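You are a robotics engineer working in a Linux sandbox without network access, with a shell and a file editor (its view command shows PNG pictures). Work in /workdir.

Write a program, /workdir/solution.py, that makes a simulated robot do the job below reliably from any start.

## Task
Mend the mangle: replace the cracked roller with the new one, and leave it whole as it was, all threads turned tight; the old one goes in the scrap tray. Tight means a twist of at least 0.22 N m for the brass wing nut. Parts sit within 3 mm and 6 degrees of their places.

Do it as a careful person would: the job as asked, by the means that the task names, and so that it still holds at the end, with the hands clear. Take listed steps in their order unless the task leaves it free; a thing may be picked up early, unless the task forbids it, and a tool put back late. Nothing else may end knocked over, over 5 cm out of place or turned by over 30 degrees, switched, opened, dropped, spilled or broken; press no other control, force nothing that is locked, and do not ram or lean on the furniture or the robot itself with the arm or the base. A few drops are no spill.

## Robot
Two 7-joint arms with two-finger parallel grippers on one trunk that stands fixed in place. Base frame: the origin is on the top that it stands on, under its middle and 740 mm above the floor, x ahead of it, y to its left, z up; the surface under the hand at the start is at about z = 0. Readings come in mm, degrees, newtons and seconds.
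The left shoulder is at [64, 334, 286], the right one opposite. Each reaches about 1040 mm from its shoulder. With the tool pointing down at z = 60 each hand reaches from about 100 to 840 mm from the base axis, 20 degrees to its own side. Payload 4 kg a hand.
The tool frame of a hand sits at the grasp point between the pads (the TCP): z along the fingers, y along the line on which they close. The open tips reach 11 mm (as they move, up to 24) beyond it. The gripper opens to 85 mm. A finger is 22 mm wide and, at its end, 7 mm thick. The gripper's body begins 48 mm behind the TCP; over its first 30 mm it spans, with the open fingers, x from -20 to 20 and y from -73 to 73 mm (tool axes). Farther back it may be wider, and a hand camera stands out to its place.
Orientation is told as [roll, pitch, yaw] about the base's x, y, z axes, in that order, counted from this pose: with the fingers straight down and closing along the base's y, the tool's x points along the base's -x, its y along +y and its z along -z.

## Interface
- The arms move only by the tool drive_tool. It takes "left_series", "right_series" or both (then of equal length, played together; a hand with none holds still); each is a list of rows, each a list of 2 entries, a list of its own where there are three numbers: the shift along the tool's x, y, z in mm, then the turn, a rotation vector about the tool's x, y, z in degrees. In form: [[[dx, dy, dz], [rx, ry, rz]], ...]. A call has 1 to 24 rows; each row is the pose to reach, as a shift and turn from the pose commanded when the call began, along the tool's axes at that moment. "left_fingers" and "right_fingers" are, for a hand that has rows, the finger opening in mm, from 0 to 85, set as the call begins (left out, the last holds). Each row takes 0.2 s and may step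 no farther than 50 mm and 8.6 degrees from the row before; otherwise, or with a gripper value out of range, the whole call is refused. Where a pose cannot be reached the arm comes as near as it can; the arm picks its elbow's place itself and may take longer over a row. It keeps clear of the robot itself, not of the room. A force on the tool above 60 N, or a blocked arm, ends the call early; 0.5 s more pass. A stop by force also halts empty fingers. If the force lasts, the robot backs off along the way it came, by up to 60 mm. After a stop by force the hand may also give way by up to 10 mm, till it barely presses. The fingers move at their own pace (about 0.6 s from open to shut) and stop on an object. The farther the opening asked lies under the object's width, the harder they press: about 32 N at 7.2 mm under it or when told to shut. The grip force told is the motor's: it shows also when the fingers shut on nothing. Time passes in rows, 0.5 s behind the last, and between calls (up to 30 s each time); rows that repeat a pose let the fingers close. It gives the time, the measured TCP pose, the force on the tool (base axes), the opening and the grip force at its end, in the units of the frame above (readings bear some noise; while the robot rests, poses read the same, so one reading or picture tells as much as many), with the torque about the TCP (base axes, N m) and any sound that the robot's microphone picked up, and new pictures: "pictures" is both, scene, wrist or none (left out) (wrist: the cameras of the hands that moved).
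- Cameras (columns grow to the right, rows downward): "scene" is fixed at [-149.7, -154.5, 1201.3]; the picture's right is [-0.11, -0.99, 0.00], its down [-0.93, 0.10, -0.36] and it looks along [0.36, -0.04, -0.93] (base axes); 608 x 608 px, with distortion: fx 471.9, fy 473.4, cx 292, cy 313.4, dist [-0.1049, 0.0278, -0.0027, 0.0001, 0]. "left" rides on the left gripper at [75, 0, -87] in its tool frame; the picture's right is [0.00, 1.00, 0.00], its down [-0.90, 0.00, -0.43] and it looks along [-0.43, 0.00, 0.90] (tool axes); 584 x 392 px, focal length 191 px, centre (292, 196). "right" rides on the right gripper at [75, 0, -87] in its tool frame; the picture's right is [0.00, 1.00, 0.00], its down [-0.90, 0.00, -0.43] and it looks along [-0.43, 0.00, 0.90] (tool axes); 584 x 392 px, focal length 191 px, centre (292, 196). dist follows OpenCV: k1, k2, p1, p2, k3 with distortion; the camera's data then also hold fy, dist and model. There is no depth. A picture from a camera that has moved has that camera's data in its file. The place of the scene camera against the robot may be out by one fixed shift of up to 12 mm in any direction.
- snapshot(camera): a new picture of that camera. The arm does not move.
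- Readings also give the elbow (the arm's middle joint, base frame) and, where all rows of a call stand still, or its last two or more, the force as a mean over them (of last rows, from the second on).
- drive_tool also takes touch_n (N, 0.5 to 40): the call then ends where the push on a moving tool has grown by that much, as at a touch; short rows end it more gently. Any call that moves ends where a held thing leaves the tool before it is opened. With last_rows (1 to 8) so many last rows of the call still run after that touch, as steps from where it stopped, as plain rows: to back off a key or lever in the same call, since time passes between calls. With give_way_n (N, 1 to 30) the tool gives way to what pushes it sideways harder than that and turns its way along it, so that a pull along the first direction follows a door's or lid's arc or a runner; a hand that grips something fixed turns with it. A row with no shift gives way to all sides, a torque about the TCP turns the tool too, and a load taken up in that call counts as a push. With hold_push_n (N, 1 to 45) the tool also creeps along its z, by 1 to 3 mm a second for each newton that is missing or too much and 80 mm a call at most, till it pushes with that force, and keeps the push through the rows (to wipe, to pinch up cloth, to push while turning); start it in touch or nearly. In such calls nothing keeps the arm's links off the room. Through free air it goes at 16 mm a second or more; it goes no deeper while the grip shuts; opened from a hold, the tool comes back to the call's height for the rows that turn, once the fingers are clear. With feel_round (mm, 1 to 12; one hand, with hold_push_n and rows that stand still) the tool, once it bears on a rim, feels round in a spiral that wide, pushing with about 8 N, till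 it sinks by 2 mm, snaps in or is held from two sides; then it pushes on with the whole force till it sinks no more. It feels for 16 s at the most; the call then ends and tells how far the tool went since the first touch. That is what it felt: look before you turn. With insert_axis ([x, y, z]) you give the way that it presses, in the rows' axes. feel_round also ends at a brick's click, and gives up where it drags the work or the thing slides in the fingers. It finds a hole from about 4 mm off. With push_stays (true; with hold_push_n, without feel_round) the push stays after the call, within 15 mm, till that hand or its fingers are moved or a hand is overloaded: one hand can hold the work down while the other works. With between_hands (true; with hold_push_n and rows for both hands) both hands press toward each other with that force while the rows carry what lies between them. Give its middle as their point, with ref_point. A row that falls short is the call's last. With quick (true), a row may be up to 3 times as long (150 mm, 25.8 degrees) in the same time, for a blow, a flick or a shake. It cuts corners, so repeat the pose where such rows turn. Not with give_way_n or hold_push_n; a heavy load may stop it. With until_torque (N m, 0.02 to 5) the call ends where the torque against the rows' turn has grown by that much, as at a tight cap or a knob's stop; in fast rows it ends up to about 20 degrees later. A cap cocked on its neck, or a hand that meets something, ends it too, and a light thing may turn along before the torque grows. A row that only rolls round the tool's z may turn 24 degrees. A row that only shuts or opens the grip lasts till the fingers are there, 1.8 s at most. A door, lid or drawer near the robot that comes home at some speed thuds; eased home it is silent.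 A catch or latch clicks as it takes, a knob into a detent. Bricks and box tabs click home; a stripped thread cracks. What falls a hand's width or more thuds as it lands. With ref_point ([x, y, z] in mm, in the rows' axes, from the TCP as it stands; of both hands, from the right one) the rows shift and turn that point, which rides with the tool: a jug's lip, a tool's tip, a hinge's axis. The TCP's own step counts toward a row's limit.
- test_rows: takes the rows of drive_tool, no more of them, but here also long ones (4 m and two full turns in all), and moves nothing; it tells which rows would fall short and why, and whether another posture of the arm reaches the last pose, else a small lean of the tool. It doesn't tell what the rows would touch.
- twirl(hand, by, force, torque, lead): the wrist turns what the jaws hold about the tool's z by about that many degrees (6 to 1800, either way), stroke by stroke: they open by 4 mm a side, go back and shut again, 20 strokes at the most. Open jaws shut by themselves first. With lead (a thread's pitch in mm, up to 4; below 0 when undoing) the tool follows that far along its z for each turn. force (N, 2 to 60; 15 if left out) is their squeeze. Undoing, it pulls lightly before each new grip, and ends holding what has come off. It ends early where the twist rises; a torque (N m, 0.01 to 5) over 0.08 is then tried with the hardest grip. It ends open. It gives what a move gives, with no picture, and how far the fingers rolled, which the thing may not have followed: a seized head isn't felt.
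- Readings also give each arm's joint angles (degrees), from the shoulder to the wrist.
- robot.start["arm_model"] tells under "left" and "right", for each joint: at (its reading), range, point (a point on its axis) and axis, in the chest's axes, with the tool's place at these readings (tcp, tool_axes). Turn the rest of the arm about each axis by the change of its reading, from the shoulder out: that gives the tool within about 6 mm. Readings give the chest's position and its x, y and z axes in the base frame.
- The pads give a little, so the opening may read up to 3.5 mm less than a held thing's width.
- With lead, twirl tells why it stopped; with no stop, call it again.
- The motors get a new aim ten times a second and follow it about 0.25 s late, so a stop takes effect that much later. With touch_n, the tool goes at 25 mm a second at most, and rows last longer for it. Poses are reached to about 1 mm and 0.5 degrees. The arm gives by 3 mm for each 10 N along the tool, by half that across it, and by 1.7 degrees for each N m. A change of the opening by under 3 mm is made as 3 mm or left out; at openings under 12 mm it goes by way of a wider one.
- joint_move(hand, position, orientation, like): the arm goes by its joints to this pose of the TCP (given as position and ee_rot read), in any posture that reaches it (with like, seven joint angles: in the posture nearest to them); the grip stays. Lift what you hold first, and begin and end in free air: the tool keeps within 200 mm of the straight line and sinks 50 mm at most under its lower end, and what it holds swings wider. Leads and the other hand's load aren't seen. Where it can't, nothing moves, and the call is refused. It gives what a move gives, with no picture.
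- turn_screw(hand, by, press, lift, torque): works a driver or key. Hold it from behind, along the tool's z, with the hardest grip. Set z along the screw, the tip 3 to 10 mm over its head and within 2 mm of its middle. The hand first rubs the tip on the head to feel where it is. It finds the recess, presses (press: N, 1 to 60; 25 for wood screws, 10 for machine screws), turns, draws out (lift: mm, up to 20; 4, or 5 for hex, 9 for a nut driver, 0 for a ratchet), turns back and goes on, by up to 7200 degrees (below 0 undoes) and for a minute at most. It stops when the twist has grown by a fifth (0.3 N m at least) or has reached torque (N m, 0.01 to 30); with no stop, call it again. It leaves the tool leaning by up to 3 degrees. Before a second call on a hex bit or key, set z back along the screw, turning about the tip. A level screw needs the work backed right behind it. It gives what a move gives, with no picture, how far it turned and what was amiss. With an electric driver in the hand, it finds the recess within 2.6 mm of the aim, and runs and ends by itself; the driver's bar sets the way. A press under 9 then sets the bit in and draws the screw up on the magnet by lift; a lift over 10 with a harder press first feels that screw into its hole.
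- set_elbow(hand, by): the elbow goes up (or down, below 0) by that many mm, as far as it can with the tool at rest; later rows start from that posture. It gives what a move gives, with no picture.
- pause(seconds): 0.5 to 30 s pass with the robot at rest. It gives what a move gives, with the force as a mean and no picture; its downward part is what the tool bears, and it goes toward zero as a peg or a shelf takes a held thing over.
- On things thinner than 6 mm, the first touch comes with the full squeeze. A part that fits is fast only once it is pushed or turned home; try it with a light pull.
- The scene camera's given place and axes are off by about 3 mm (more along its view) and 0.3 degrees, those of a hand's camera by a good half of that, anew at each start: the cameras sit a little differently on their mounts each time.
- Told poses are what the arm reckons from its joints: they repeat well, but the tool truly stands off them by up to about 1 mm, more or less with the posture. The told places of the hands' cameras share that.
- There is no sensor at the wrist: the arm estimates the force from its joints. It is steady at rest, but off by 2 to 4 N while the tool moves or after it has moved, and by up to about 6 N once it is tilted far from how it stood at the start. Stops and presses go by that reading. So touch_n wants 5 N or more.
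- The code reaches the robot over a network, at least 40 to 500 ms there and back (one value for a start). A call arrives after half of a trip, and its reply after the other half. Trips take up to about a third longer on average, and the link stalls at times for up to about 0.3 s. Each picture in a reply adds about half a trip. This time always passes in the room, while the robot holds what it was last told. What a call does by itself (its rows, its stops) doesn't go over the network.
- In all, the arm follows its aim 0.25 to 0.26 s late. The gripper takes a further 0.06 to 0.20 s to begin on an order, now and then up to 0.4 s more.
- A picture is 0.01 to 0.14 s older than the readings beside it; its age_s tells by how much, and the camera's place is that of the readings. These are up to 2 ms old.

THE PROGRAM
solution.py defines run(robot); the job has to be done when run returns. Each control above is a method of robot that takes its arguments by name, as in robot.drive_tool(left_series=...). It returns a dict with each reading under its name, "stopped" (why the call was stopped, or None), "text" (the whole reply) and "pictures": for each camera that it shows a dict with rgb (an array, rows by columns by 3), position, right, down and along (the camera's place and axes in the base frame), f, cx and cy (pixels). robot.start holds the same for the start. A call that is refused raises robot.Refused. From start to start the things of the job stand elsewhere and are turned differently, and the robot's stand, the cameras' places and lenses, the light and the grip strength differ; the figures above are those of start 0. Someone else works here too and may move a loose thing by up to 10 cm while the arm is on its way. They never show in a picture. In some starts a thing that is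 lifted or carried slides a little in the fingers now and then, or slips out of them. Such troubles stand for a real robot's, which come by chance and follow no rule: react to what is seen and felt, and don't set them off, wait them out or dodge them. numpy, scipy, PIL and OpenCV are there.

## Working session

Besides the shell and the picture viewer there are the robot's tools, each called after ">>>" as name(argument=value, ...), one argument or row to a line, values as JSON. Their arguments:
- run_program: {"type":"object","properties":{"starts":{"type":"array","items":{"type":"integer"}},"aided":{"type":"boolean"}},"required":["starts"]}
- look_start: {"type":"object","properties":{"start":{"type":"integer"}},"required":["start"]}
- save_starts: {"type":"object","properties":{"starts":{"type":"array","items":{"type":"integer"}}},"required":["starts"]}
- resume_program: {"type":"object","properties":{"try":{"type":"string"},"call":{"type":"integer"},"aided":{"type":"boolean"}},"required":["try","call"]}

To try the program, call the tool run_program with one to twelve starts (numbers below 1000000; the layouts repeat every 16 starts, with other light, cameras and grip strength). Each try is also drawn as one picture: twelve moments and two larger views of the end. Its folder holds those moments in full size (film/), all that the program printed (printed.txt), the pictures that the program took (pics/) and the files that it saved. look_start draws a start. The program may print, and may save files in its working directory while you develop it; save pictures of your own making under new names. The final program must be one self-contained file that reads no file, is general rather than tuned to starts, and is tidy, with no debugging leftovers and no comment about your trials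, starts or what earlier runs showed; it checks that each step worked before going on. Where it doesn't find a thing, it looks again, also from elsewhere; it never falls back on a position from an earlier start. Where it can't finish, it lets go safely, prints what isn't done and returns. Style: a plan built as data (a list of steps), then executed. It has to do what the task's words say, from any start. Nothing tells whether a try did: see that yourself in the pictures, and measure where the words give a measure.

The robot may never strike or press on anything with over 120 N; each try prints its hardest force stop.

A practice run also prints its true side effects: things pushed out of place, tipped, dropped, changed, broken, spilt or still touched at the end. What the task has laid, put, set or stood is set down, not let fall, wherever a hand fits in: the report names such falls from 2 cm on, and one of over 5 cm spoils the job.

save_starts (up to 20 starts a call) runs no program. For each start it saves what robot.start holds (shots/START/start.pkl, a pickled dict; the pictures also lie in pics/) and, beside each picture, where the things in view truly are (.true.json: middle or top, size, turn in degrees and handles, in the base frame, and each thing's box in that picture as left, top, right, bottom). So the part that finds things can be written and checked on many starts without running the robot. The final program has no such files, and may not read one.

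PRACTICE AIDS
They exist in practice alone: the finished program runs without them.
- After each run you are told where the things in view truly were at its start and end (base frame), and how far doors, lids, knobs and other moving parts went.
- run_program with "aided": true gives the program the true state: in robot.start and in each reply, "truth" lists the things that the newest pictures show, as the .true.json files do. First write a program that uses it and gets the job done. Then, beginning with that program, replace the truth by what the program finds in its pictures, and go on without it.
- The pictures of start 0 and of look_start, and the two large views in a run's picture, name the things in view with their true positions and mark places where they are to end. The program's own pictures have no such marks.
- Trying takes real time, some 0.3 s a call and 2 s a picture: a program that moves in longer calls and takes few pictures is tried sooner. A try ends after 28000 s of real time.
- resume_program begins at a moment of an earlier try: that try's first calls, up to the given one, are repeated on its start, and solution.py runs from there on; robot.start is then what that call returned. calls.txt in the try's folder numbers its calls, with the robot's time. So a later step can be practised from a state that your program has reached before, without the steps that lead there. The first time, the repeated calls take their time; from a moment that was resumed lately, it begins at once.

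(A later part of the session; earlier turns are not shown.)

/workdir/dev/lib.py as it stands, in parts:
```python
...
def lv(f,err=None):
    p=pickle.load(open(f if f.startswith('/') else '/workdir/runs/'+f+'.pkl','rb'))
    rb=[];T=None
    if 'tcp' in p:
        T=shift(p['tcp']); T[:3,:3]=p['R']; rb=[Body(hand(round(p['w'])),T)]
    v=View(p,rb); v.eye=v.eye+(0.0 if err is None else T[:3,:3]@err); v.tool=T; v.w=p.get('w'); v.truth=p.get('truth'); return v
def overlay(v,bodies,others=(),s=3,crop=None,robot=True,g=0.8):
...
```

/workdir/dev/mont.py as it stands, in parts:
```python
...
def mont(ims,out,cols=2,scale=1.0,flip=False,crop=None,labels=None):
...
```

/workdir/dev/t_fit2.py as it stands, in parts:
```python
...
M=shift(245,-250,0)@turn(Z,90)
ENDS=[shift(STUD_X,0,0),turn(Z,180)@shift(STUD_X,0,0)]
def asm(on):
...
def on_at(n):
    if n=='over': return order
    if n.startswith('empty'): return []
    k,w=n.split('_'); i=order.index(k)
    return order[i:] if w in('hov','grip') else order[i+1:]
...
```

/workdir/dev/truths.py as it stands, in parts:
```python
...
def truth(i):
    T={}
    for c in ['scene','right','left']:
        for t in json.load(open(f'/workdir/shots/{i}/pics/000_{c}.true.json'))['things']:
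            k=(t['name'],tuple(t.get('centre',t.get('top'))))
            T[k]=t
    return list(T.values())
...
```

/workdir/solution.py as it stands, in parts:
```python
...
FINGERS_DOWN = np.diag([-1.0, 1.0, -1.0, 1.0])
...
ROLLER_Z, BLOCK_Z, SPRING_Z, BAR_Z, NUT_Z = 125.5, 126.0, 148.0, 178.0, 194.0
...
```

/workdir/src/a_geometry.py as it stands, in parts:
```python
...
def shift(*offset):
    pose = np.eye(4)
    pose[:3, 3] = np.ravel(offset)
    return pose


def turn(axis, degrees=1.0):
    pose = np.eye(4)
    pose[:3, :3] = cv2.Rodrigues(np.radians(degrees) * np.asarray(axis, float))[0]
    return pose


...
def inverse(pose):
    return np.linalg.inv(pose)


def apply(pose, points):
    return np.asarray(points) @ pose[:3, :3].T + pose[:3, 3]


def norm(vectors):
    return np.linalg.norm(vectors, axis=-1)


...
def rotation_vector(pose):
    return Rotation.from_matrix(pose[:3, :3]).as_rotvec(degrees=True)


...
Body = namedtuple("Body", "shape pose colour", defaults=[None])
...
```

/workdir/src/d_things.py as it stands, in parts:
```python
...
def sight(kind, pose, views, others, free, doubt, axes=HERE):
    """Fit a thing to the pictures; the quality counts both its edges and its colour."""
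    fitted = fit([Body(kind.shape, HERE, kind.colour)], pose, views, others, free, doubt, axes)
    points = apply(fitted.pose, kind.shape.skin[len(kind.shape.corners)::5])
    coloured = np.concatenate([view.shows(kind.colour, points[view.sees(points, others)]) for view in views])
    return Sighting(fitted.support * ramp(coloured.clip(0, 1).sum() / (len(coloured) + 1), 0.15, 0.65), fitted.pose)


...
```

```bash
cd /workdir; cat dev/t_search.py dev/t_fit2.py dev/t_nut.py dev/mont.py dev/truths.py; ls runs; ls runs/010_start6 | head -80
```

```text
import sys; sys.path.insert(0,'/workdir/dev')
from t_fit2 import *
def tru(V,name):
    for v in V:
        for t in v.truth:
            if name in t['name']: return shift(t.get('centre',t.get('top')))@turn(Z,t['yaw'])
def f(c): return ' | '.join(f"{s:.2f} {p[:2,3].astype(int)} {heading(p[:,0]):.0f}" for s,p in c)
if __name__=='__main__':
  for s in map(int,sys.argv[1:]):
    V=[ld(f'011_start{s}/v{i:03d}') for i in range(1,10)]
    t=time.time(); mid=np.array([280,0,0])
    c=search(outline_probes(155,50,25,6),'green',V,[],mid,(320,700),8,range(0,180,6),2); print(s,'mangle',f(c),round(time.time()-t,1))
    B=asm(order); F=fit(B,c[0][1],V,[],SLIDING,15); O=[Body(b.shape,F.pose@b.pose,'white' if b.shape is LOWER_ROLLER else 'yellow') for b in B]
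    print('   fit',ps(F.pose),round(F.support,2),round(time.time()-t,1))
    c=search(outline_probes(135,35,35,14),'red',V,O,mid,(320,800),10,range(0,180,10),2); print('   tray',f(c),round(time.time()-t,1))
    P=apply(shift(0,0,3)@turn(X,63)@shift(0,148,0),outline_probes(200,138,25,0)).round()
    c=search(P,'white',V,O,mid,(320,800),10,range(0,360,6),2); T=tru(V,'leaf'); print('   leaf',f(c),T is not None and ps(T),round(time.time()-t,1))
    c=search(outline_probes(85,10,28,25),'white',V,O,mid,(320,700),6,range(0,180,7),3); print('   roller',f(c),ps(tru(V,'new')),round(time.time()-t,1))
import sys; sys.path.insert(0,'/workdir/dev')
from lib import *
M=shift(245,-250,0)@turn(Z,90)
ENDS=[shift(STUD_X,0,0),turn(Z,180)@shift(STUD_X,0,0)]
def asm(on):
    B=[Body(s,HERE) for s in (FRAME,CROSS_BEAM,LOWER_ROLLER)]+[Body(STUD,e) for e in ENDS]
    for i,e in enumerate(ENDS):
        if f'n{i}' in on: B.append(Body(NUT,e@shift(0,0,NUT_Z)))
        if f's{i}' in on: B.append(Body(SPRING,e@shift(0,0,163)))
        if f'b{i}' in on: B.append(Body(BLOCK,e@shift(0,0,BLOCK_Z)))
    if 'bar' in on: B.append(Body(BAR,shift(0,0,186)))
    if 'old' in on: B.append(Body(ROLLER,shift(0,0,ROLLER_Z)))
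    return B
order=['n0','n1','bar','s0','s1','b1','b0','old']
def on_at(n):
    if n=='over': return order
    if n.startswith('empty'): return []
    k,w=n.split('_'); i=order.index(k)
    return order[i:] if w in('hov','grip') else order[i+1:]
if __name__=='__main__':
  ims=[]
  for s in (0,6,10,13,14,20):
    for n in ('over','n0_hov','n1_hov','bar_hov','s0_hov','s1_hov','b1_hov','b0_hov','old_hov','empty0','empty1'):
        v=lv(f'010_start{s}/{n}'); B=asm(on_at(n))
        t=time.time(); f=fit(B,M,[v],[Body(CRANK,M)],PLACE_ONLY,5)
        print(s,n,v.tool[:3,:3].T@(f.pose[:3,3]-M[:3,3]),round(f.support,2),f.count,round(time.time()-t,2))
        if s==6 and n in('n1_hov','s1_hov','empty0','empty1'): ims.append(overlay(v,[Body(b.shape,f.pose@b.pose) for b in B],s=4,crop=(180,0,404,260),g=0.7))
  mont(ims,'/workdir/dev/a.png',2,0.9)
import sys; sys.path.insert(0,'/workdir/dev')
from lib import *
ims=[]
for s,e in((6,[-.1,-1.1,.7]),(10,[0,0,.7])):
  for n in ('b0_left','b0_open','b1_left','b1_open','s0_left','s0_open','n1_left','n0_open','bar_left'):
    v=lv(f'010_start{s}/{n}',-np.array(e))
    for t in v.truth:
        if 'nut' in t['name']:
            T=shift(*t['centre'][:2],0)@turn(Z,t['yaw'])
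            if norm(T[:3,3]-v.eye)>175 or not v.sees(T[None,:3,3]+[0,0,10],[])[0]: continue
            f=fit([Body(NUT,HERE,'yellow')],T,[v],[],SLIDING,3)
            if len(ims)<15: ims.append(overlay(v,[Body(NUT,f.pose)],s=4,crop=42,g=0.7)); print(s,n,ps(T),ps(f.pose),round(f.support,2))
mont(ims,'/workdir/dev/a.png',5)
import sys,pickle,numpy as np,cv2
from PIL import Image, ImageDraw
def load(f):
    if f.endswith('.pkl'): return pickle.load(open(f,'rb'))['rgb']
    return np.array(Image.open(f).convert('RGB'))
def mont(ims,out,cols=2,scale=1.0,flip=False,crop=None,labels=None):
    L=[]
    for i,im in enumerate(ims):
        lab=labels[i] if labels else (im.split('/')[-1] if isinstance(im,str) else '')
        if isinstance(im,str): im=load(im)
        if crop: im=im[crop[1]:crop[3],crop[0]:crop[2]]
        if flip: im=im[::-1,::-1]
        im=cv2.resize(np.ascontiguousarray(im),None,fx=scale,fy=scale,interpolation=cv2.INTER_CUBIC if scale>=1 else cv2.INTER_AREA)
        I=Image.fromarray(im); ImageDraw.Draw(I).text((3,3),lab,fill=(255,0,255)); L.append(I)
    w=max(i.width for i in L);h=max(i.height for i in L)
    W=Image.new('RGB',(w*min(cols,len(L)),h*((len(L)+cols-1)//cols)))
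    for j,I in enumerate(L): W.paste(I,((j%cols)*w,(j//cols)*h))
    W.save(out)
if __name__=='__main__':
    import argparse
    a=argparse.ArgumentParser();a.add_argument('f',nargs='+');a.add_argument('-o',default='/workdir/dev/m.png');a.add_argument('-c',type=int,default=2);a.add_argument('-s',type=float,default=1);a.add_argument('--flip',action='store_true');a.add_argument('--crop')
    a=a.parse_args();mont(a.f,a.o,a.c,a.s,a.flip,[int(v) for v in a.crop.split(',')] if a.crop else None)
import json,pickle,sys
def truth(i):
    T={}
    for c in ['scene','right','left']:
        for t in json.load(open(f'/workdir/shots/{i}/pics/000_{c}.true.json'))['things']:
            k=(t['name'],tuple(t.get('centre',t.get('top'))))
            T[k]=t
    return list(T.values())
if __name__=='__main__':
  for i in range(16):
    d=pickle.load(open(f'shots/{i}/start.pkl','rb'))
    print('==',i,'L',d['left_position'],'R',d['right_position'],'chest',d['chest position'],d['chest axes'][0],'cam',d['pictures']['scene']['position'])
    print('   '+' | '.join(f"{t['name'].replace('mangle ','')[:9]} {[int(v) for v in t.get('centre',t.get('top'))]} {t.get('yaw')}"+(f" {[int(v) for v in t['size']]}" if 'size' in t else '') for t in sorted(truth(i),key=lambda t:t['name'])))
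002_start0
003_start4
004_start4
005_start4
006_start4
007_start4
008_start4
009_start4
010_start0
010_start10
010_start13
010_start14
010_start20
010_start6
011_start0
011_start1
011_start11
011_start14
011_start15
011_start2
011_start3
011_start4
011_start5
011_start7
011_start8
011_start9
b0_grip.pkl
b0_held.pkl
b0_hov.pkl
b0_left.pkl
b0_low.pkl
b0_open.pkl
b1_grip.pkl
b1_held.pkl
b1_hov.pkl
b1_left.pkl
b1_low.pkl
b1_open.pkl
bar_grip.pkl
bar_held.pkl
bar_hov.pkl
bar_left.pkl
bar_low.pkl
bar_open.pkl
calls.txt
empty0.pkl
empty1.pkl
empty2.pkl
film
film.png
n0_held.pkl
n0_hov.pkl
n0_left.pkl
n0_low.pkl
n0_open.pkl
n1_held.pkl
n1_hov.pkl
n1_left.pkl
n1_low.pkl
n1_open.pkl
old_grip.pkl
old_held.pkl
old_hov.pkl
old_left.pkl
old_low.pkl
old_open.pkl
over.pkl
pics
printed.txt
s0_grip.pkl
s0_held.pkl
s0_hov.pkl
s0_left.pkl
s0_low.pkl
s0_open.pkl
s1_grip.pkl
s1_held.pkl
s1_hov.pkl
s1_left.pkl
s1_low.pkl
s1_open.pkl
sc.pkl
solution.py
```

View /workdir/start0/pics/000_scene.png

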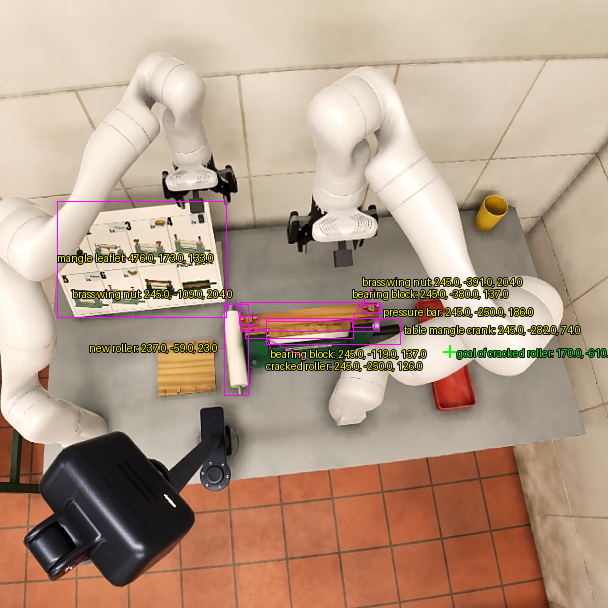

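```bash
cd /workdir; cat dev/q.py; echo ------; cat dev/e6.py; echo -----; cat dev/e5.py; echo ----; python dev/truths.py | cut -c1-900 | head -12
```

```text
def near(r,name,p):
    L=[t for t in r['truth'] if name in t['name'] and 'centre' in t]
    return min(L,key=lambda t:np.linalg.norm(np.array(t['centre'][:2])-p[:2])) if L else None
def ts(t): return None if t is None else (t['centre'],t['yaw'],t['tilt'],t['foot_top_z'])
def down(b,h,d,step=1.5,n=6):
    k=min(24,int(np.ceil(d/step))); R=b.pose(h)[1]
    return b.call('drive_tool',**{h+'_series':[[(R.T@np.array([0,0,-d*i/k])).tolist(),[0,0,0]] for i in range(1,k+1)]},touch_n=n)
def look(b,h,tag,name):
    r=b.snap(h,tag); t=near(r,name,b.pose(h)[0]); b.show(h,tag); print('      ',name,ts(t)); return t
def unscrew(b,h,x,y,yaw0,tag):
    b.go(h,[x,y,280],rot(0,0,yaw0),fingers=52); look(b,h,tag+'_hov','nut')
    b.go(h,[x,y,228],rot(0,0,yaw0)); b.go(h,[x,y,220.5],rot(0,0,yaw0))
    for i in range(18):
        b.still(h,1,fingers=0)
        d=180 if i==0 else 160
        rows=[[[0,0,-0.625*k/8],[0,0,-d*k/8]] for k in range(1,9)]+[[[0,0,-3.6],[0,0,-d]]]*3
        z0=b.pose(h)[0][2]
        b.call('drive_tool',**{h+'_series':rows}); dz=b.pose(h)[0][2]-z0
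        if i in(0,5) or i>10: b.show(h,f'turn {i} {dz:.1f}',1)
        if dz>2.2: break
        rows=[[[0,0,3],[0,0,0]]]*3+[[[0,0,3],[0,0,160*k/7]] for k in range(1,8)]
        b.call('drive_tool',**{h+'_series':rows,h+'_fingers':52})
    b.go(h,[x,y,270]); look(b,h,tag+'_held','nut')
def park(b,h,x,y,ztcp,w,tag,name,R=None):
    b.go(h,[x,y,270],R); b.go(h,[x,y,ztcp+12],R); look(b,h,tag+'_low',name)
    down(b,h,24); b.show(h,'  set')
    b.still(h,1,fingers=w); look(b,h,tag+'_open',name)
    p,R=b.pose(h); b.go(h,p+[0,0,35]); b.go(h,p+[0,0,35]-R[:,0]*50); look(b,h,tag+'_left',name)
    b.go(h,[x,y,270])
def take(b,h,x,y,z,yaw,w,tag,name):
    R=rot(0,0,yaw)
    b.go(h,[x,y,270],R,fingers=w); b.go(h,np.array([x,y,240])-R[:,0]*50,R); look(b,h,tag+'_hov',name)
    b.go(h,[x,y,240],R); b.go(h,[x,y,z+8],R); b.go(h,[x,y,z],R)
    b.still(h,1,fingers=0); look(b,h,tag+'_grip',name)
    r=b.go(h,[x,y,275],R,step=10); look(b,h,tag+'_held',name)
------
def run(robot):
    b = Bot(robot); h='right'
    b.call('pause', seconds=0.5)
    b.spin(h,100,0.3,per=15); b.show(h,'turn',1)
    for i in range(8):
        rows=[[[0,0,0],[0,0,0]]]*3+[[[0,0,0],[0,0,-340*k/15]] for k in range(1,16)]
        b.call('drive_tool',right_series=rows,right_fingers=52); b.show(h,'  ret',1)
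        b.still(h,1,fingers=0); b.show(h,'  grip')
        r=b.spin(h,340,1.25,per=15, until_torque=0.45); b.show(h,'turn',1)
        if i in (0,3) or r['stopped']: b.snap(h,f'n{i}','nut')
        if r['stopped']: extra(r); break
    for i in range(15):
        r=b.spin(h,3,0.01,per=1.5); b.show(h,'tight')
        if 'sound' in r['text'] or 'heard' in r['text']: extra(r)
        if i%3==2: b.snap(h,f't{i}','nut')
    extra(r)
-----
def run(robot):
    b = Bot(robot); h='right'
    b.call('pause', seconds=0.5)
    R=rot(0,0,-90)
    b.go(h,[245,-109,250],R); b.snap(h,'a0','nut')
    b.go(h,[245,-150,250],R); b.snap(h,'a1'); b.snap('left','l0')
    b.go(h,[245,-109,240],rot(0,0,-158)); b.snap('left','l1','nut')
    b.go(h,[245,-109,250],rot(0,0,90))
    R=rot(0,0,90)
    for dy in [3,2,1.2,0]:
        b.go(h,[245,-109+dy,238],R); b.go(h,[245,-109+dy,235],R); b.show(h,'  over')
        r=b.call('drive_tool',right_series=[[[0,0,0.7*i],[0,0,0]] for i in range(1,20)],touch_n=6); b.show(h,f'touch {dy}')
        b.snap('left',f'd{dy}','nut')
        if dy: b.call('drive_tool',right_series=[[[0,0,-4],[0,0,0]]]); b.show(h,'  up')
    b.snap(h,'a2')
----
== 0 L [457.9, -41.5, 370.0] R [259.3, -272.4, 490.0] chest [-0.0, -0.0, 285.7] [1.0, 0.0004, 0.0] cam [-149.7 -154.5 1201.3]
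   bearing b [245, -119, 137] 90.0 [49, 32, 22] | bearing b [245, -380, 137] -90.0 [49, 32, 22] | brass win [245, -109, 204] -90.0 [41, 16, 21] | brass win [245, -391, 204] -90.0 [41, 16, 21] | cracked r [245, -250, 126] -90.0 [248, 45, 45] | leaflet [476, 173, 133] -90.0 [420, 193, 265] | scrap [170, -610, 4] -90.0 [94, 294] | new rolle [237, -59, 23] -178.0 [248, 45, 45] | pressure  [245, -250, 186] -90.0 [320, 34, 16] | table cra [245, -282, 74] None
== 1 L [459.7, -9.4, 370.4] R [277.4, -367.3, 497.8] chest [0.1, -0.1, 285.8] [1.0, 0.0004, 0.0] cam [-512.1  544.8 1201.9]
   bearing b [195, -69, 137] 90.0 [49, 32, 22] | bearing b [195, -330, 137] -90.0 [49, 32, 22] | brass win [195, -59, 204] -90.0 [41, 16, 21] | brass win [195, -341, 204] -90.0 [41, 16, 21] | coil spri [195, -59, 163] -90.0 [21, 21, 30] | coil spri [195, -341, 163] -90.0 [21, 21, 30] | cracked r [195, -200, 126] -90.0 [248, 45, 45] | leaflet [382, 183, 133] -93.0 [420, 193, 265] | scrap [120, -560, 4] -90.0 [94, 294] | new rolle [78, 104, 28] 7.0 [248, 45, 45] | pressure  [195, -200, 186] -90.0 [320, 34, 16]
== 2 L [267.2, 374.3, 491.9] R [370.1, 69.3, 370.4] chest [0.0, -0.1, 285.9] [1.0, 0.0004, 0.0] cam [-269.8 -110.5 1532.6]
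   bearing b [245, 281, 137] 90.0 [49, 32, 22] | bearing b [245, 20, 137] -90.0 [49, 32, 22] | brass win [245, 291, 204] -90.0 [41, 16, 21] | brass win [245, 9, 204] -90.0 [41, 16, 21] | cracked r [245, 150, 126] -90.0 [248, 45, 45] | scrap [170, -210, 4] -90.0 [94, 294] | new rolle [81, 142, 23] -153.0 [248, 45, 45] | pressure  [245, 150, 186] -90.0 [320, 34, 16] | table cra [245, 118, 74] None
== 3 L [370.6, -65.3, 407.1] R [370.5, -519.2, 400.7] chest [-0.0, -0.0, 285.9] [1.0, 0.0, 0.0] cam [-413.5  223.3  917.4]
   bearing b [245, -169, 137] 90.0 [49, 32, 22] | bearing b [245, -431, 137] -90.0 [49, 32, 22] | brass win [245, -159, 204] -90.0 [41, 16, 21] | brass win [245, -441, 204] -90.0 [41, 16, 21] | coil spri [245, -159, 163] -90.0 [21, 21, 30] | coil spri [245, -441, 163] -90.0 [21, 21, 30] | cracked r [245, -300, 126] -90.0 [248, 45, 45] | leaflet [449, 70, 133] -84.0 [420, 193, 265] | scrap [170, -660, 4] -90.0 [94, 294] | new rolle [184, -48, 28] -1.0 [248, 45, 45] | pressure  [245, -300, 186] -90.0 [320, 34, 16] | roller re [185, -9, 6] -91.0 [150, 140, 12] | table cra [245, -333, 74] None
== 4 L [454.3, -75.6, 369.2] R [424.7, -447.6, 432.3] chest [-0.0, -0.1, 285.8] [1.0, 0.0, 0.0] cam [-670.1  977.1 1110.3]
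   bearing b [245, -119, 137] 90.0 [49, 32, 22] | bearing b [245, -381, 137] -90.0 [49, 32, 22] | brass win [245, -109, 204] -90.0 [41, 16, 21] | brass win [245, -391, 204] -90.0 [41, 16, 21] | coil spri [245, -109, 163] -90.0 [21, 21, 30] | coil spri [245, -391, 163] -90.0 [21, 21, 30] | cracked r [245, -250, 126] -90.0 [248, 45, 45] | leaflet [474, 50, 133] -93.0 [420, 193, 265] | scrap [170, -610, 4] -90.0 [94, 294] | new rolle [227, 64, 28] 19.0 [248, 45, 45] | pressure  [245, -250, 186] -90.0 [320, 34, 16] | table cra [245, -283, 74] None
== 5 L [453.6, -74.0, 370.2] R [317.2, -441.2, 440.7] chest [0.0, 0.2, 285.6] [1.0, 0.0, 0.0] cam [-295.5  388.8  842.5]
   bearing b [195, -169, 137] 90.0 [49, 32, 22] | bearing b [195, -431, 137] -90.0 [49, 32, 22] | brass win [195, -159, 204] -90.0 [41, 16, 21] | brass win [195, -441, 204] -90.0 [41, 16, 21] | coil spri [195, -159, 163] -90.0 [21, 21, 30] | coil spri [195, -441, 163] -90.0 [21, 21, 30] | cracked r [195, -300, 126] -90.0 [248, 45, 45] | leaflet [439, 69, 133] -89.0 [420, 193, 265] | scrap [120, -660, 4] -90.0 [94, 294] | new rolle [206, -15, 28] -30.0 [248, 45, 45] | pressure  [195, -300, 186] -90.0 [320, 34, 16] | roller re [226, 19, 6] -120.0 [150, 140, 12] | table cra [195, -333, 74] NoneException ignored on flushing sys.stdout:
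BrokenPipeError: [Errno 32] Broken pipe
```

```bash
cd /workdir; python - <<'E'
import sys; sys.path.insert(0,'dev')
from truths import truth
for i in range(16):
    T=truth(i)
    print(i,' | '.join(f"{t['name'].replace('mangle ','')[:7]} {[int(v) for v in t.get('centre',t.get('top'))]} {t.get('yaw')}" for t in T if any(k in t['name'] for k in ('new','leaf','cracked'))))
E
cat runs/009_start4/printed.txt | cut -c1-220 | tail -42
```

```text
0 new rol [237, -59, 23] -178.0 | cracked [245, -250, 126] -90.0 | leaflet [476, 173, 133] -90.0
1 new rol [78, 104, 28] 7.0 | cracked [195, -200, 126] -90.0 | leaflet [382, 183, 133] -93.0
2 new rol [81, 142, 23] -153.0 | cracked [245, 150, 126] -90.0
3 new rol [184, -48, 28] -1.0 | cracked [245, -300, 126] -90.0 | leaflet [449, 70, 133] -84.0
4 new rol [227, 64, 28] 19.0 | cracked [245, -250, 126] -90.0 | leaflet [474, 50, 133] -93.0
5 new rol [206, -15, 28] -30.0 | cracked [195, -300, 126] -90.0 | leaflet [439, 69, 133] -89.0
6 new rol [226, -55, 23] 178.0 | cracked [245, -250, 126] -90.0 | leaflet [438, 220, 133] -90.0
7 new rol [93, 110, 28] 4.0 | cracked [195, -200, 126] -90.0 | leaflet [361, 242, 133] -87.0
8 new rol [209, -36, 23] -173.0 | cracked [195, -250, 126] -90.0 | leaflet [415, 220, 133] -89.0
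9 new rol [203, -2, 23] -180.0 | cracked [195, -200, 126] -90.0 | leaflet [449, 200, 133] -90.0
10 new rol [220, 73, 28] -27.0 | cracked [245, -250, 126] -90.0 | leaflet [495, 186, 133] -91.0
11 new rol [333, 287, 23] -93.0 | cracked [245, 150, 126] -90.0
12 new rol [196, -19, 28] -33.0 | cracked [245, -300, 126] -90.0 | leaflet [481, 17, 133] -86.0
13 new rol [183, 66, 28] 31.0 | cracked [245, -250, 126] -90.0 | leaflet [453, 147, 133] -88.0
14 new rol [113, -147, 23] 87.0 | cracked [245, -250, 126] -90.0 | leaflet [458, 113, 133] -95.0
15 new rol [255, 98, 28] -23.0 | cracked [245, -200, 126] -90.0 | leaflet [499, 200, 133] -90.0
  grip t 270.2 p [245.5, -108.4, 228.3] r [-0.2, 0.1, 48.5] F [0.2, 1.4, 0.3] T [-0.25, -0.07, 0.1] w 15.0 g 31.9  ..
turn t 276.1 p [245.0, -108.3, 227.0] r [-0.2, -0.1, 68.1] F [-0.6, 0.9, -0.8] T [-0.14, 0.03, 0.08] w 15.0 g 32.0 [126.6, 8.7, 86.5, 121.2, -10.0, 58.5, -146.8] ..
   truth nut [([245.0, -109.0, 209.0], -89.0, 0, [199.0, 220.0]), ([245.0, -391.0, 204.0], -90.0, 0, [194.0, 215.0])]
  ret t 283.1 p [245.4, -108.6, 227.0] r [0.0, -0.2, 48.5] F [0.3, -1.8, -0.6] T [0.08, -0.15, -0.04] w 52.0 g 0.0 [-14.9, 37.3, -98.8, 118.0, 39.0, 72.9, 129.2] ..
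  grip t 284.4 p [245.0, -108.7, 227.1] r [-0.1, -0.2, 48.4] F [-1.2, -2.0, 0.2] T [0.19, -0.18, -0.05] w 15.0 g 31.5  ..
turn t 290.2 p [245.0, -108.8, 225.6] r [-0.1, 0.0, 68.2] F [1.3, -2.0, -0.3] T [0.12, 0.03, -0.02] w 15.0 g 32.2 [125.6, 9.0, 85.9, 121.3, -10.5, 58.5, -146.0] ..
  ret t 297.0 p [245.3, -108.5, 225.7] r [-0.2, 0.0, 48.7] F [0.4, -1.0, -1.0] T [0.02, 0.01, -0.07] w 52.0 g 0.0 [-13.3, 40.6, -100.8, 118.0, 41.4, 75.7, 125.6] ..
  grip t 298.3 p [245.2, -108.5, 225.6] r [-0.2, 0.0, 48.4] F [1.0, -0.5, -0.6] T [-0.1, 0.09, -0.08] w 15.0 g 32.1  ..
turn t 305.5 p [244.9, -108.5, 224.3] r [0.0, 0.0, 68.5] F [1.4, -0.4, 0.2] T [0.0, 0.1, 0.06] w 15.0 g 31.7 [118.4, 5.8, 75.2, 121.3, -6.7, 57.5, -151.2] ..
  ret t 312.2 p [245.3, -108.2, 223.8] r [-0.2, -0.2, 48.6] F [1.2, 0.1, 0.8] T [0.01, -0.01, 0.03] w 52.0 g 0.1 [-11.3, 45.6, -104.3, 118.4, 45.0, 79.8, 119.8] ..
  grip t 313.5 p [245.1, -108.3, 224.8] r [-0.3, -0.1, 48.4] F [-0.2, -1.0, 1.1] T [0.15, -0.05, 0.05] w 15.0 g 31.7  ..
turn t 319.3 p [245.0, -108.6, 223.5] r [-0.1, -0.1, 68.4] F [-0.2, 0.4, -0.1] T [-0.11, -0.03, -0.08] w 15.0 g 31.7 [108.6, 4.0, 63.2, 121.4, -4.3, 56.7, -154.7] ..
   truth nut [([245.0, -109.0, 206.0], -89.0, 0, [195.0, 216.0]), ([245.0, -391.0, 204.0], -90.0, 0, [194.0, 215.0])]
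  ret t 326.2 p [245.5, -108.2, 223.1] r [-0.1, -0.3, 48.4] F [0.3, 0.6, -0.5] T [-0.02, 0.02, -0.06] w 52.0 g 0.0 [-10.9, 46.3, -104.7, 118.5, 45.5, 80.3, 118.9] ..
  grip t 327.5 p [245.2, -108.5, 223.5] r [-0.2, -0.2, 48.4] F [0.3, -0.5, -0.3] T [0.08, 0.02, -0.01] w 15.0 g 31.9  ..
turn t 333.3 p [245.1, -108.4, 222.0] r [-0.1, -0.1, 68.3] F [-1.5, -0.2, 0.3] T [0.06, -0.15, -0.06] w 15.0 g 31.7 [106.5, 4.0, 60.9, 121.6, -4.2, 56.4, -155.1] ..
  ret t 340.1 p [245.3, -108.2, 221.7] r [-0.2, 0.0, 48.6] F [0.6, 0.2, -2.9] T [-0.15, 0.06, -0.04] w 52.0 g 0.0 [-10.9, 45.7, -103.9, 118.5, 45.1, 79.7, 119.7] ..
  grip t 341.4 p [245.5, -108.1, 221.7] r [-0.1, -0.1, 48.3] F [0.6, 0.3, -2.6] T [-0.04, 0.04, -0.11] w 15.0 g 31.3  ..
turn t 342.7 p [245.5, -108.6, 221.7] r [-0.1, -0.1, 22.9] F [1.5, -0.3, -0.3] T [0.01, -0.01, -0.21] w 15.0 g 31.5 [-13.7, 39.1, -98.9, 118.4, 40.6, 73.6, 101.5] stopped in row 3 (right hand):..w by the amount asked; th
   truth nut [([245.0, -109.0, 204.0], -137.0, 0, [194.0, 215.0]), ([245.0, -391.0, 204.0], -90.0, 0, [194.0, 215.0])]
   >> stopped in row 3 (right hand): the torque grew by the amount asked; the commanded pose is now the measured one
tight t 344.0 p [245.3, -108.7, 221.7] r [-0.1, -0.1, 20.6] F [1.7, -1.2, -1.2] T [0.03, 0.02, 0.17] w 15.0 g 31.3  ..
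tight t 345.0 p [245.0, -108.8, 221.7] r [-0.2, -0.1, 17.9] F [1.0, -1.4, -0.5] T [0.13, 0.0, 0.38] w 15.0 g 32.3  ..
tight t 346.1 p [245.0, -108.8, 221.6] r [-0.2, -0.1, 15.1] F [1.0, -1.1, -1.5] T [-0.02, 0.08, 0.33] w 15.3 g 31.8  ..
   truth nut [([245.0, -109.0, 204.0], -139.0, 0, [194.0, 215.0]), ([245.0, -391.0, 204.0], -90.0, 0, [194.0, 215.0])]
tight t 347.3 p [245.0, -108.8, 221.6] r [-0.2, -0.1, 12.3] F [1.1, -1.0, -1.3] T [0.02, 0.08, 0.43] w 15.3 g 31.7  ..
tight t 348.4 p [245.0, -108.8, 221.6] r [-0.2, -0.1, 9.0] F [0.3, -1.9, -1.9] T [0.47, -0.07, 0.48] w 15.3 g 31.9  ..
tight t 349.4 p [245.0, -108.8, 221.6] r [-0.2, -0.1, 6.5] F [0.6, -2.4, 0.2] T [-0.05, 0.16, 0.5] w 15.6 g 31.6  ..
   truth nut [([245.0, -109.0, 204.0], -147.0, 0, [194.0, 215.0]), ([245.0, -391.0, 204.0], -90.0, 0, [194.0, 215.0])]
tight t 350.7 p [245.0, -108.8, 221.6] r [-0.3, -0.1, 3.5] F [0.9, -2.3, 1.6] T [0.09, -0.05, 0.76] w 15.6 g 32.5  ..
tight t 351.8 p [245.0, -108.9, 221.6] r [-0.2, -0.1, 0.4] F [0.6, -1.4, -0.9] T [0.41, -0.19, 0.61] w 15.6 g 31.9  ..
tight t 352.8 p [244.9, -108.9, 221.6] r [-0.2, -0.1, -2.4] F [0.7, -2.5, 1.0] T [-0.12, 0.18, 0.68] w 16.0 g 32.1  ..
   truth nut [([245.0, -109.0, 204.0], -154.0, 0, [194.0, 215.0]), ([245.0, -391.0, 204.0], -90.0, 0, [194.0, 215.0])]
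tight t 354.1 p [244.9, -108.9, 221.6] r [-0.2, -0.1, -5.2] F [-0.2, 0.3, -0.4] T [0.09, -0.38, 0.68] w 16.0 g 31.6  ..
tight t 355.1 p [244.9, -108.9, 221.6] r [-0.3, 0.0, -8.2] F [-1.6, -2.6, 3.1] T [-0.28, 0.21, 0.84] w 16.0 g 31.5  ..
tight t 356.2 p [245.0, -108.9, 221.6] r [-0.2, 0.1, -11.0] F [0.3, 0.0, -0.8] T [0.04, -0.31, 0.8] w 16.3 g 31.5  ..
   truth nut [([245.0, -109.0, 204.0], -162.0, 0, [194.0, 215.0]), ([245.0, -391.0, 204.0], -90.0, 0, [194.0, 215.0])]
tight t 357.5 p [244.9, -109.0, 221.6] r [-0.1, 0.0, -14.1] F [0.2, -1.1, -0.5] T [0.06, -0.27, 1.03] w 16.3 g 31.8  ..
tight t 358.6 p [244.9, -108.9, 221.5] r [-0.2, 0.0, -16.8] F [-2.7, -3.1, 1.2] T [0.08, -0.31, 1.15] w 16.7 g 31.9  ..
tight t 359.6 p [245.0, -108.9, 221.5] r [-0.2, 0.0, -19.7] F [0.3, -0.7, -0.4] T [0.16, -0.31, 1.14] w 16.7 g 32.1  ..
   truth nut [([245.0, -109.0, 204.0], -170.0, 0, [194.0, 215.0]), ([245.0, -391.0, 204.0], -90.0, 0, [194.0, 215.0])]
   >> 
```

```bash
cd /workdir; cat > dev/t_hand.py <<'E'
import sys; sys.path.insert(0,'/workdir/dev')
from t_fit2 import *
E={0:(-.6,-.3,5.1),6:(-.1,-1.1,.7),10:(0,0,.7),13:(.9,.6,-1),14:(-1.1,.3,-.9),20:(1.2,-2.1,-2.2)}
K={'n':(NUTS,NUT_Z,'nut'),'s':(SPRINGS,SPRING_Z,'spring'),'b':(BLOCKS,BLOCK_Z,'block'),'bar':(BARS,BAR_Z,'bar'),'old':(OLD_ROLLERS,ROLLER_Z,'crack')}
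rng=np.random.default_rng(0)
def seat(k):
    if k in K: return M@shift(0,0,K[k][1])
    return M@ENDS[int(k[1])]@shift(0,0,K[k[0]][1])
if __name__=='__main__':
  ims=[]
  for k in sys.argv[1:]:
    for s,e in E.items():
        kind,_,nm=K.get(k) or K[k[0]]
        if k[0]=='n': priors=[inverse(shift(0,0,26.5)@turn(Z,a)@FINGERS_DOWN) for a in (22.5,-22.5)]
        else:
            g=lv(f'010_start{s}/{k}_grip'); H=inverse(g.tool)@seat(k); H[1,3]=0; H[:3,:3]=H[:3,:3].round(); priors=[H]
        out=f'{k} {s:2d}'
        for w in('held','low'):
            v=lv(f'010_start{s}/{k}_{w}',-np.array(e)); O=[Body(b.shape,M@b.pose) for b in asm(on_at(f'{k}_{w}'))]
            if v.w<10: out+=' | dropped'; continue
            R=[sight(kind,v.tool@H,[v],O,BETWEEN_PADS,4,v.tool) for H in priors]; i=int(np.argmax([r.quality for r in R])); H=priors[i]; r=R[i]
            def d(r):
                h=inverse(v.tool)@r.pose; c=kind.shape.centre*[0,0,1]; x=apply(h,c)-apply(H,c); return f'{x[0]:4.1f} {x[2]:4.1f} {rotation_vector(h@inverse(H))[1]:5.1f} q{r.quality:.2f}'
            r2=sight(kind,v.tool@shift(1,0,-4)@H,[v],O,BETWEEN_PADS,4,v.tool)
            t=min([t for t in v.truth if nm in t['name'] and 'centre' in t],key=lambda t:norm(t['centre']-v.tool[:3,3]))
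            tt=apply(inverse(v.tool),np.array(t['centre']))-apply(H,kind.shape.centre)
            out+=f' | {d(r)} ; {d(r2)} T {tt[0]:4.1f} {tt[2]:4.1f} {t["tilt"]}'
            if w=='held': ims.append(overlay(v,[Body(kind.shape,r.pose)],O,s=4,crop=36,g=0.7) if len(k)==2 else overlay(v,[Body(kind.shape,r.pose)],O,s=1,crop=(190,0,394,392)))
        print(out)
  mont(ims,'/workdir/dev/a.png',6,0.8)
E
python dev/t_hand.py n0 n1 s0 b0 bar old
```

```text
n0  0 |  2.0 -1.1   0.2 q0.38 ;  2.9 -2.4   0.4 q0.39 T -0.2  0.1 0 |  1.9 -1.6   1.9 q0.50 ;  2.5 -2.7   2.5 q0.50 T  0.3 -0.6 0
n0  6 |  0.7 -1.1   2.4 q0.38 ;  1.5 -2.4   2.8 q0.37 T  1.1 -0.3 1 |  0.6 -1.4   2.8 q0.44 ;  1.4 -2.5   3.0 q0.45 T  1.3 -0.7 1
n0 10 |  1.5 -1.2   0.3 q0.35 ;  2.1 -2.1   0.5 q0.35 T  0.5  0.7 0 |  1.2 -0.7   0.4 q0.55 ;  1.6 -1.4   0.4 q0.55 T  0.1  0.8 0
n0 13 | -0.8 -0.6  -0.0 q0.35 ;  0.0 -1.8  -0.1 q0.34 T -1.1  0.3 0 | -0.9 -0.6   0.7 q0.54 ; -0.5 -1.1   1.0 q0.55 T -1.5  0.3 0
n0 14 | -1.2  1.0   4.8 q0.23 ; -0.0 -0.6   4.8 q0.22 T -0.4  1.2 0 | -0.3 -1.2   8.7 q0.24 ;  1.0 -2.9   8.0 q0.24 T -1.1  0.4 0
n0 20 |  0.4 -0.3   2.8 q0.34 ;  1.2 -1.6   2.8 q0.34 T -0.2  1.0 0 |  0.3  0.7   0.3 q0.50 ;  0.9 -0.3   0.3 q0.50 T  0.9  0.7 0
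n1  0 |  0.3 -0.7   1.0 q0.51 ;  1.1 -1.8   0.9 q0.49 T -0.7 -0.1 0 |  1.7 -1.8   0.7 q0.55 ;  2.2 -2.5   1.2 q0.55 T  0.6 -1.6 1
n1  6 |  0.4 -1.8   1.7 q0.45 ;  1.0 -2.7   1.9 q0.44 T  0.9 -0.1 1 |  0.4 -2.7   1.5 q0.44 ;  1.2 -3.7   1.3 q0.45 T  0.3 -0.6 0
n1 10 |  1.1 -3.0   1.3 q0.45 ;  1.6 -3.7   1.4 q0.42 T  0.0 -1.4 0 | -0.2 -1.0  -0.1 q0.55 ;  0.4 -1.9   0.2 q0.56 T -0.4 -0.8 0
n1 13 | -0.3 -1.1   2.5 q0.41 ;  0.4 -2.0   2.9 q0.41 T -0.3 -0.1 0 | -0.1 -0.9   1.8 q0.52 ;  0.4 -1.6   1.8 q0.52 T -0.5 -0.3 0
n1 14 | -0.4 -0.3   7.1 q0.23 ;  1.2 -2.5   6.0 q0.23 T  0.5  0.3 0 | -1.9  3.5   2.0 q0.28 ; -0.7  1.5   1.3 q0.26 T  0.3 -0.2 0
n1 20 |  0.1  1.1  -0.1 q0.00 ; -1.2 -5.7  -2.0 q0.00 T 13.5 103.2 97 | dropped
s0  0 | -1.5  2.6  -3.2 q0.43 ;  0.3  0.8  -1.8 q0.42 T  0.2  0.2 0 |  0.4  0.8   0.0 q0.43 ;  1.0 -0.0  -0.5 q0.42 T -0.4  0.0 0
s0  6 | -1.1  0.7  -0.5 q0.56 ; -0.8  0.2  -0.7 q0.55 T -0.1  0.4 1 | -0.8  0.3  -0.3 q0.51 ; -0.4 -0.3  -0.6 q0.51 T  0.0 -0.3 1
s0 10 | -0.8  0.9  -0.4 q0.50 ; -0.3  0.1  -0.9 q0.49 T -0.2 -0.2 0 |  0.2  0.7   0.3 q0.52 ;  0.6  0.1  -0.1 q0.52 T -0.0 -0.4 0
s0 13 | -1.7  2.1  -0.5 q0.44 ; -1.1  1.3  -1.1 q0.43 T  0.5  0.3 0 | -1.1  1.8   0.3 q0.46 ; -0.3  0.6  -1.0 q0.45 T  0.3  0.1 1
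s0 14 |  2.1 -0.6   3.4 q0.32 ;  0.4  0.8  15.4 q0.27 T  0.8  0.1 0 |  0.8 -0.4   0.4 q0.26 ;  3.4 -4.0  -4.6 q0.29 T  1.1  0.1 0
s0 20 |  0.2  0.2  -0.0 q0.53 ;  0.6 -0.3  -0.4 q0.52 T -0.0  0.3 0 |  0.3  0.2  -0.2 q0.53 ;  0.6 -0.3  -0.5 q0.53 T  0.1  0.2 0
b0  0 |  1.1  0.9  -0.7 q0.66 ;  1.2  0.8  -0.6 q0.65 T -0.1  0.8 0 |  1.0  1.7  -1.0 q0.65 ;  1.1  1.5  -0.9 q0.65 T  0.8  0.3 0
b0  6 | -0.7  0.3  -0.8 q0.55 ; -0.4 -0.2  -0.6 q0.55 T -0.3  0.3 1 | -1.1  0.9  -0.9 q0.71 ; -0.9  0.7  -0.8 q0.71 T  0.9 -0.1 1
b0 10 |  0.5  0.8  -0.5 q0.63 ;  0.6  0.6  -0.5 q0.63 T  0.6  0.1 1 |  0.4  0.7  -0.8 q0.71 ;  0.5  0.5  -0.7 q0.71 T  0.5 -0.4 1
b0 13 |  0.4  1.1  -0.9 q0.65 ;  0.5  1.0  -0.8 q0.65 T  0.8  0.6 1 |  0.1  1.4  -1.1 q0.67 ;  0.2  1.2  -1.0 q0.66 T  0.3 -0.4 1
b0 14 |  1.3 -0.0   1.3 q0.34 ;  2.1 -1.2   1.8 q0.33 T  0.6  0.6 1 |  1.1  0.2   0.9 q0.39 ;  1.5 -0.3   1.2 q0.38 T -0.8 -0.1 1
b0 20 |  0.6  1.3  -0.8 q0.66 ;  0.7  1.1  -0.7 q0.66 T  1.0  0.4 1 |  0.4  0.7  -0.4 q0.46 ;  0.7  0.1   0.7 q0.48 T  1.1 -0.0 1
bar  0 | -0.1  2.4  -2.0 q0.53 ;  0.9  2.1  -1.9 q0.54 T  0.2  0.2 1 | -0.0  0.7  -0.3 q0.53 ;  0.9 -0.3  -0.9 q0.55 T -0.1  0.7 1
bar  6 | -0.0  1.4  -1.3 q0.53 ;  1.0  1.1  -0.6 q0.53 T -0.0  0.1 0 | -0.0  1.3   0.1 q0.54 ;  1.0  1.2  -0.7 q0.57 T  0.2  0.3 0
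bar 10 | -0.1  1.7  -2.2 q0.46 ;  0.8  1.5  -2.2 q0.48 T  0.5 -0.1 0 | -0.0 -0.3   2.6 q0.51 ;  1.1 -0.6   2.5 q0.50 T  0.1 -0.0 0
bar 13 | -0.0  1.3  -0.4 q0.58 ;  1.0  1.3  -0.7 q0.56 T  0.2  0.5 0 | -0.1  2.9  -1.4 q0.48 ;  1.1 -0.6   2.4 q0.49 T  0.4  0.3 1
bar 14 |  0.3 -8.4  -2.2 q0.38 ;  1.2 -8.4  -2.3 q0.38 T  0.4  0.2 0 |  0.0  0.6  -0.2 q0.49 ;  1.0 -0.4  -0.9 q0.50 T -0.0 -0.4 0
bar 20 | -0.0  0.2  -0.6 q0.56 ;  1.0 -0.4  -0.7 q0.57 T  0.7  0.4 0 | -0.0  0.4  -0.5 q0.57 ;  1.0  0.2  -0.7 q0.58 T  1.4 -0.6 0
old  0 | -0.2 -0.1  -0.5 q0.62 ; -0.2 -0.1  -0.6 q0.61 T  0.4 -0.3 1 | -0.1  7.6  -0.4 q0.43 ; -0.4  5.7  -1.7 q0.39 T -0.0  5.7 5
old  6 | -1.3  0.2  -1.5 q0.48 ; -1.4  0.0  -1.6 q0.48 T  0.2 -0.2 2 | -1.2 -0.1  -0.0 q0.51 ; -1.3 -0.5  -0.3 q0.51 T  0.4 -0.4 1
old 10 | -0.7 -0.5  -1.1 q0.53 ; -0.7 -0.6  -1.2 q0.54 T  0.1 -0.7 0 | -1.6 -1.6  -1.0 q0.58 ; -1.7 -2.0  -1.3 q0.59 T -0.4 -0.1 0
old 13 | -1.0  0.2   0.4 q0.52 ; -1.0  0.1   0.4 q0.53 T  0.1 -0.4 1 |  1.5  6.1   0.0 q0.38 ;  0.6 -0.6  -5.0 q0.32 T  0.3 -0.5 1
old 14 | -1.2  0.3  -0.1 q0.06 ; -3.1 -3.5   1.1 q0.06 T -1.1 -1.6 36 | -0.2  0.0   1.3 q0.30 ; -0.3 -0.3   1.2 q0.29 T  1.0  2.9 8
old 20 | -1.1 -0.3  -0.7 q0.60 ; -1.1 -0.4  -0.7 q0.60 T  0.1  0.6 1 | -1.8  0.0  -0.9 q0.51 ; -1.8 -0.1  -0.9 q0.51 T -0.9 -0.2 1
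```

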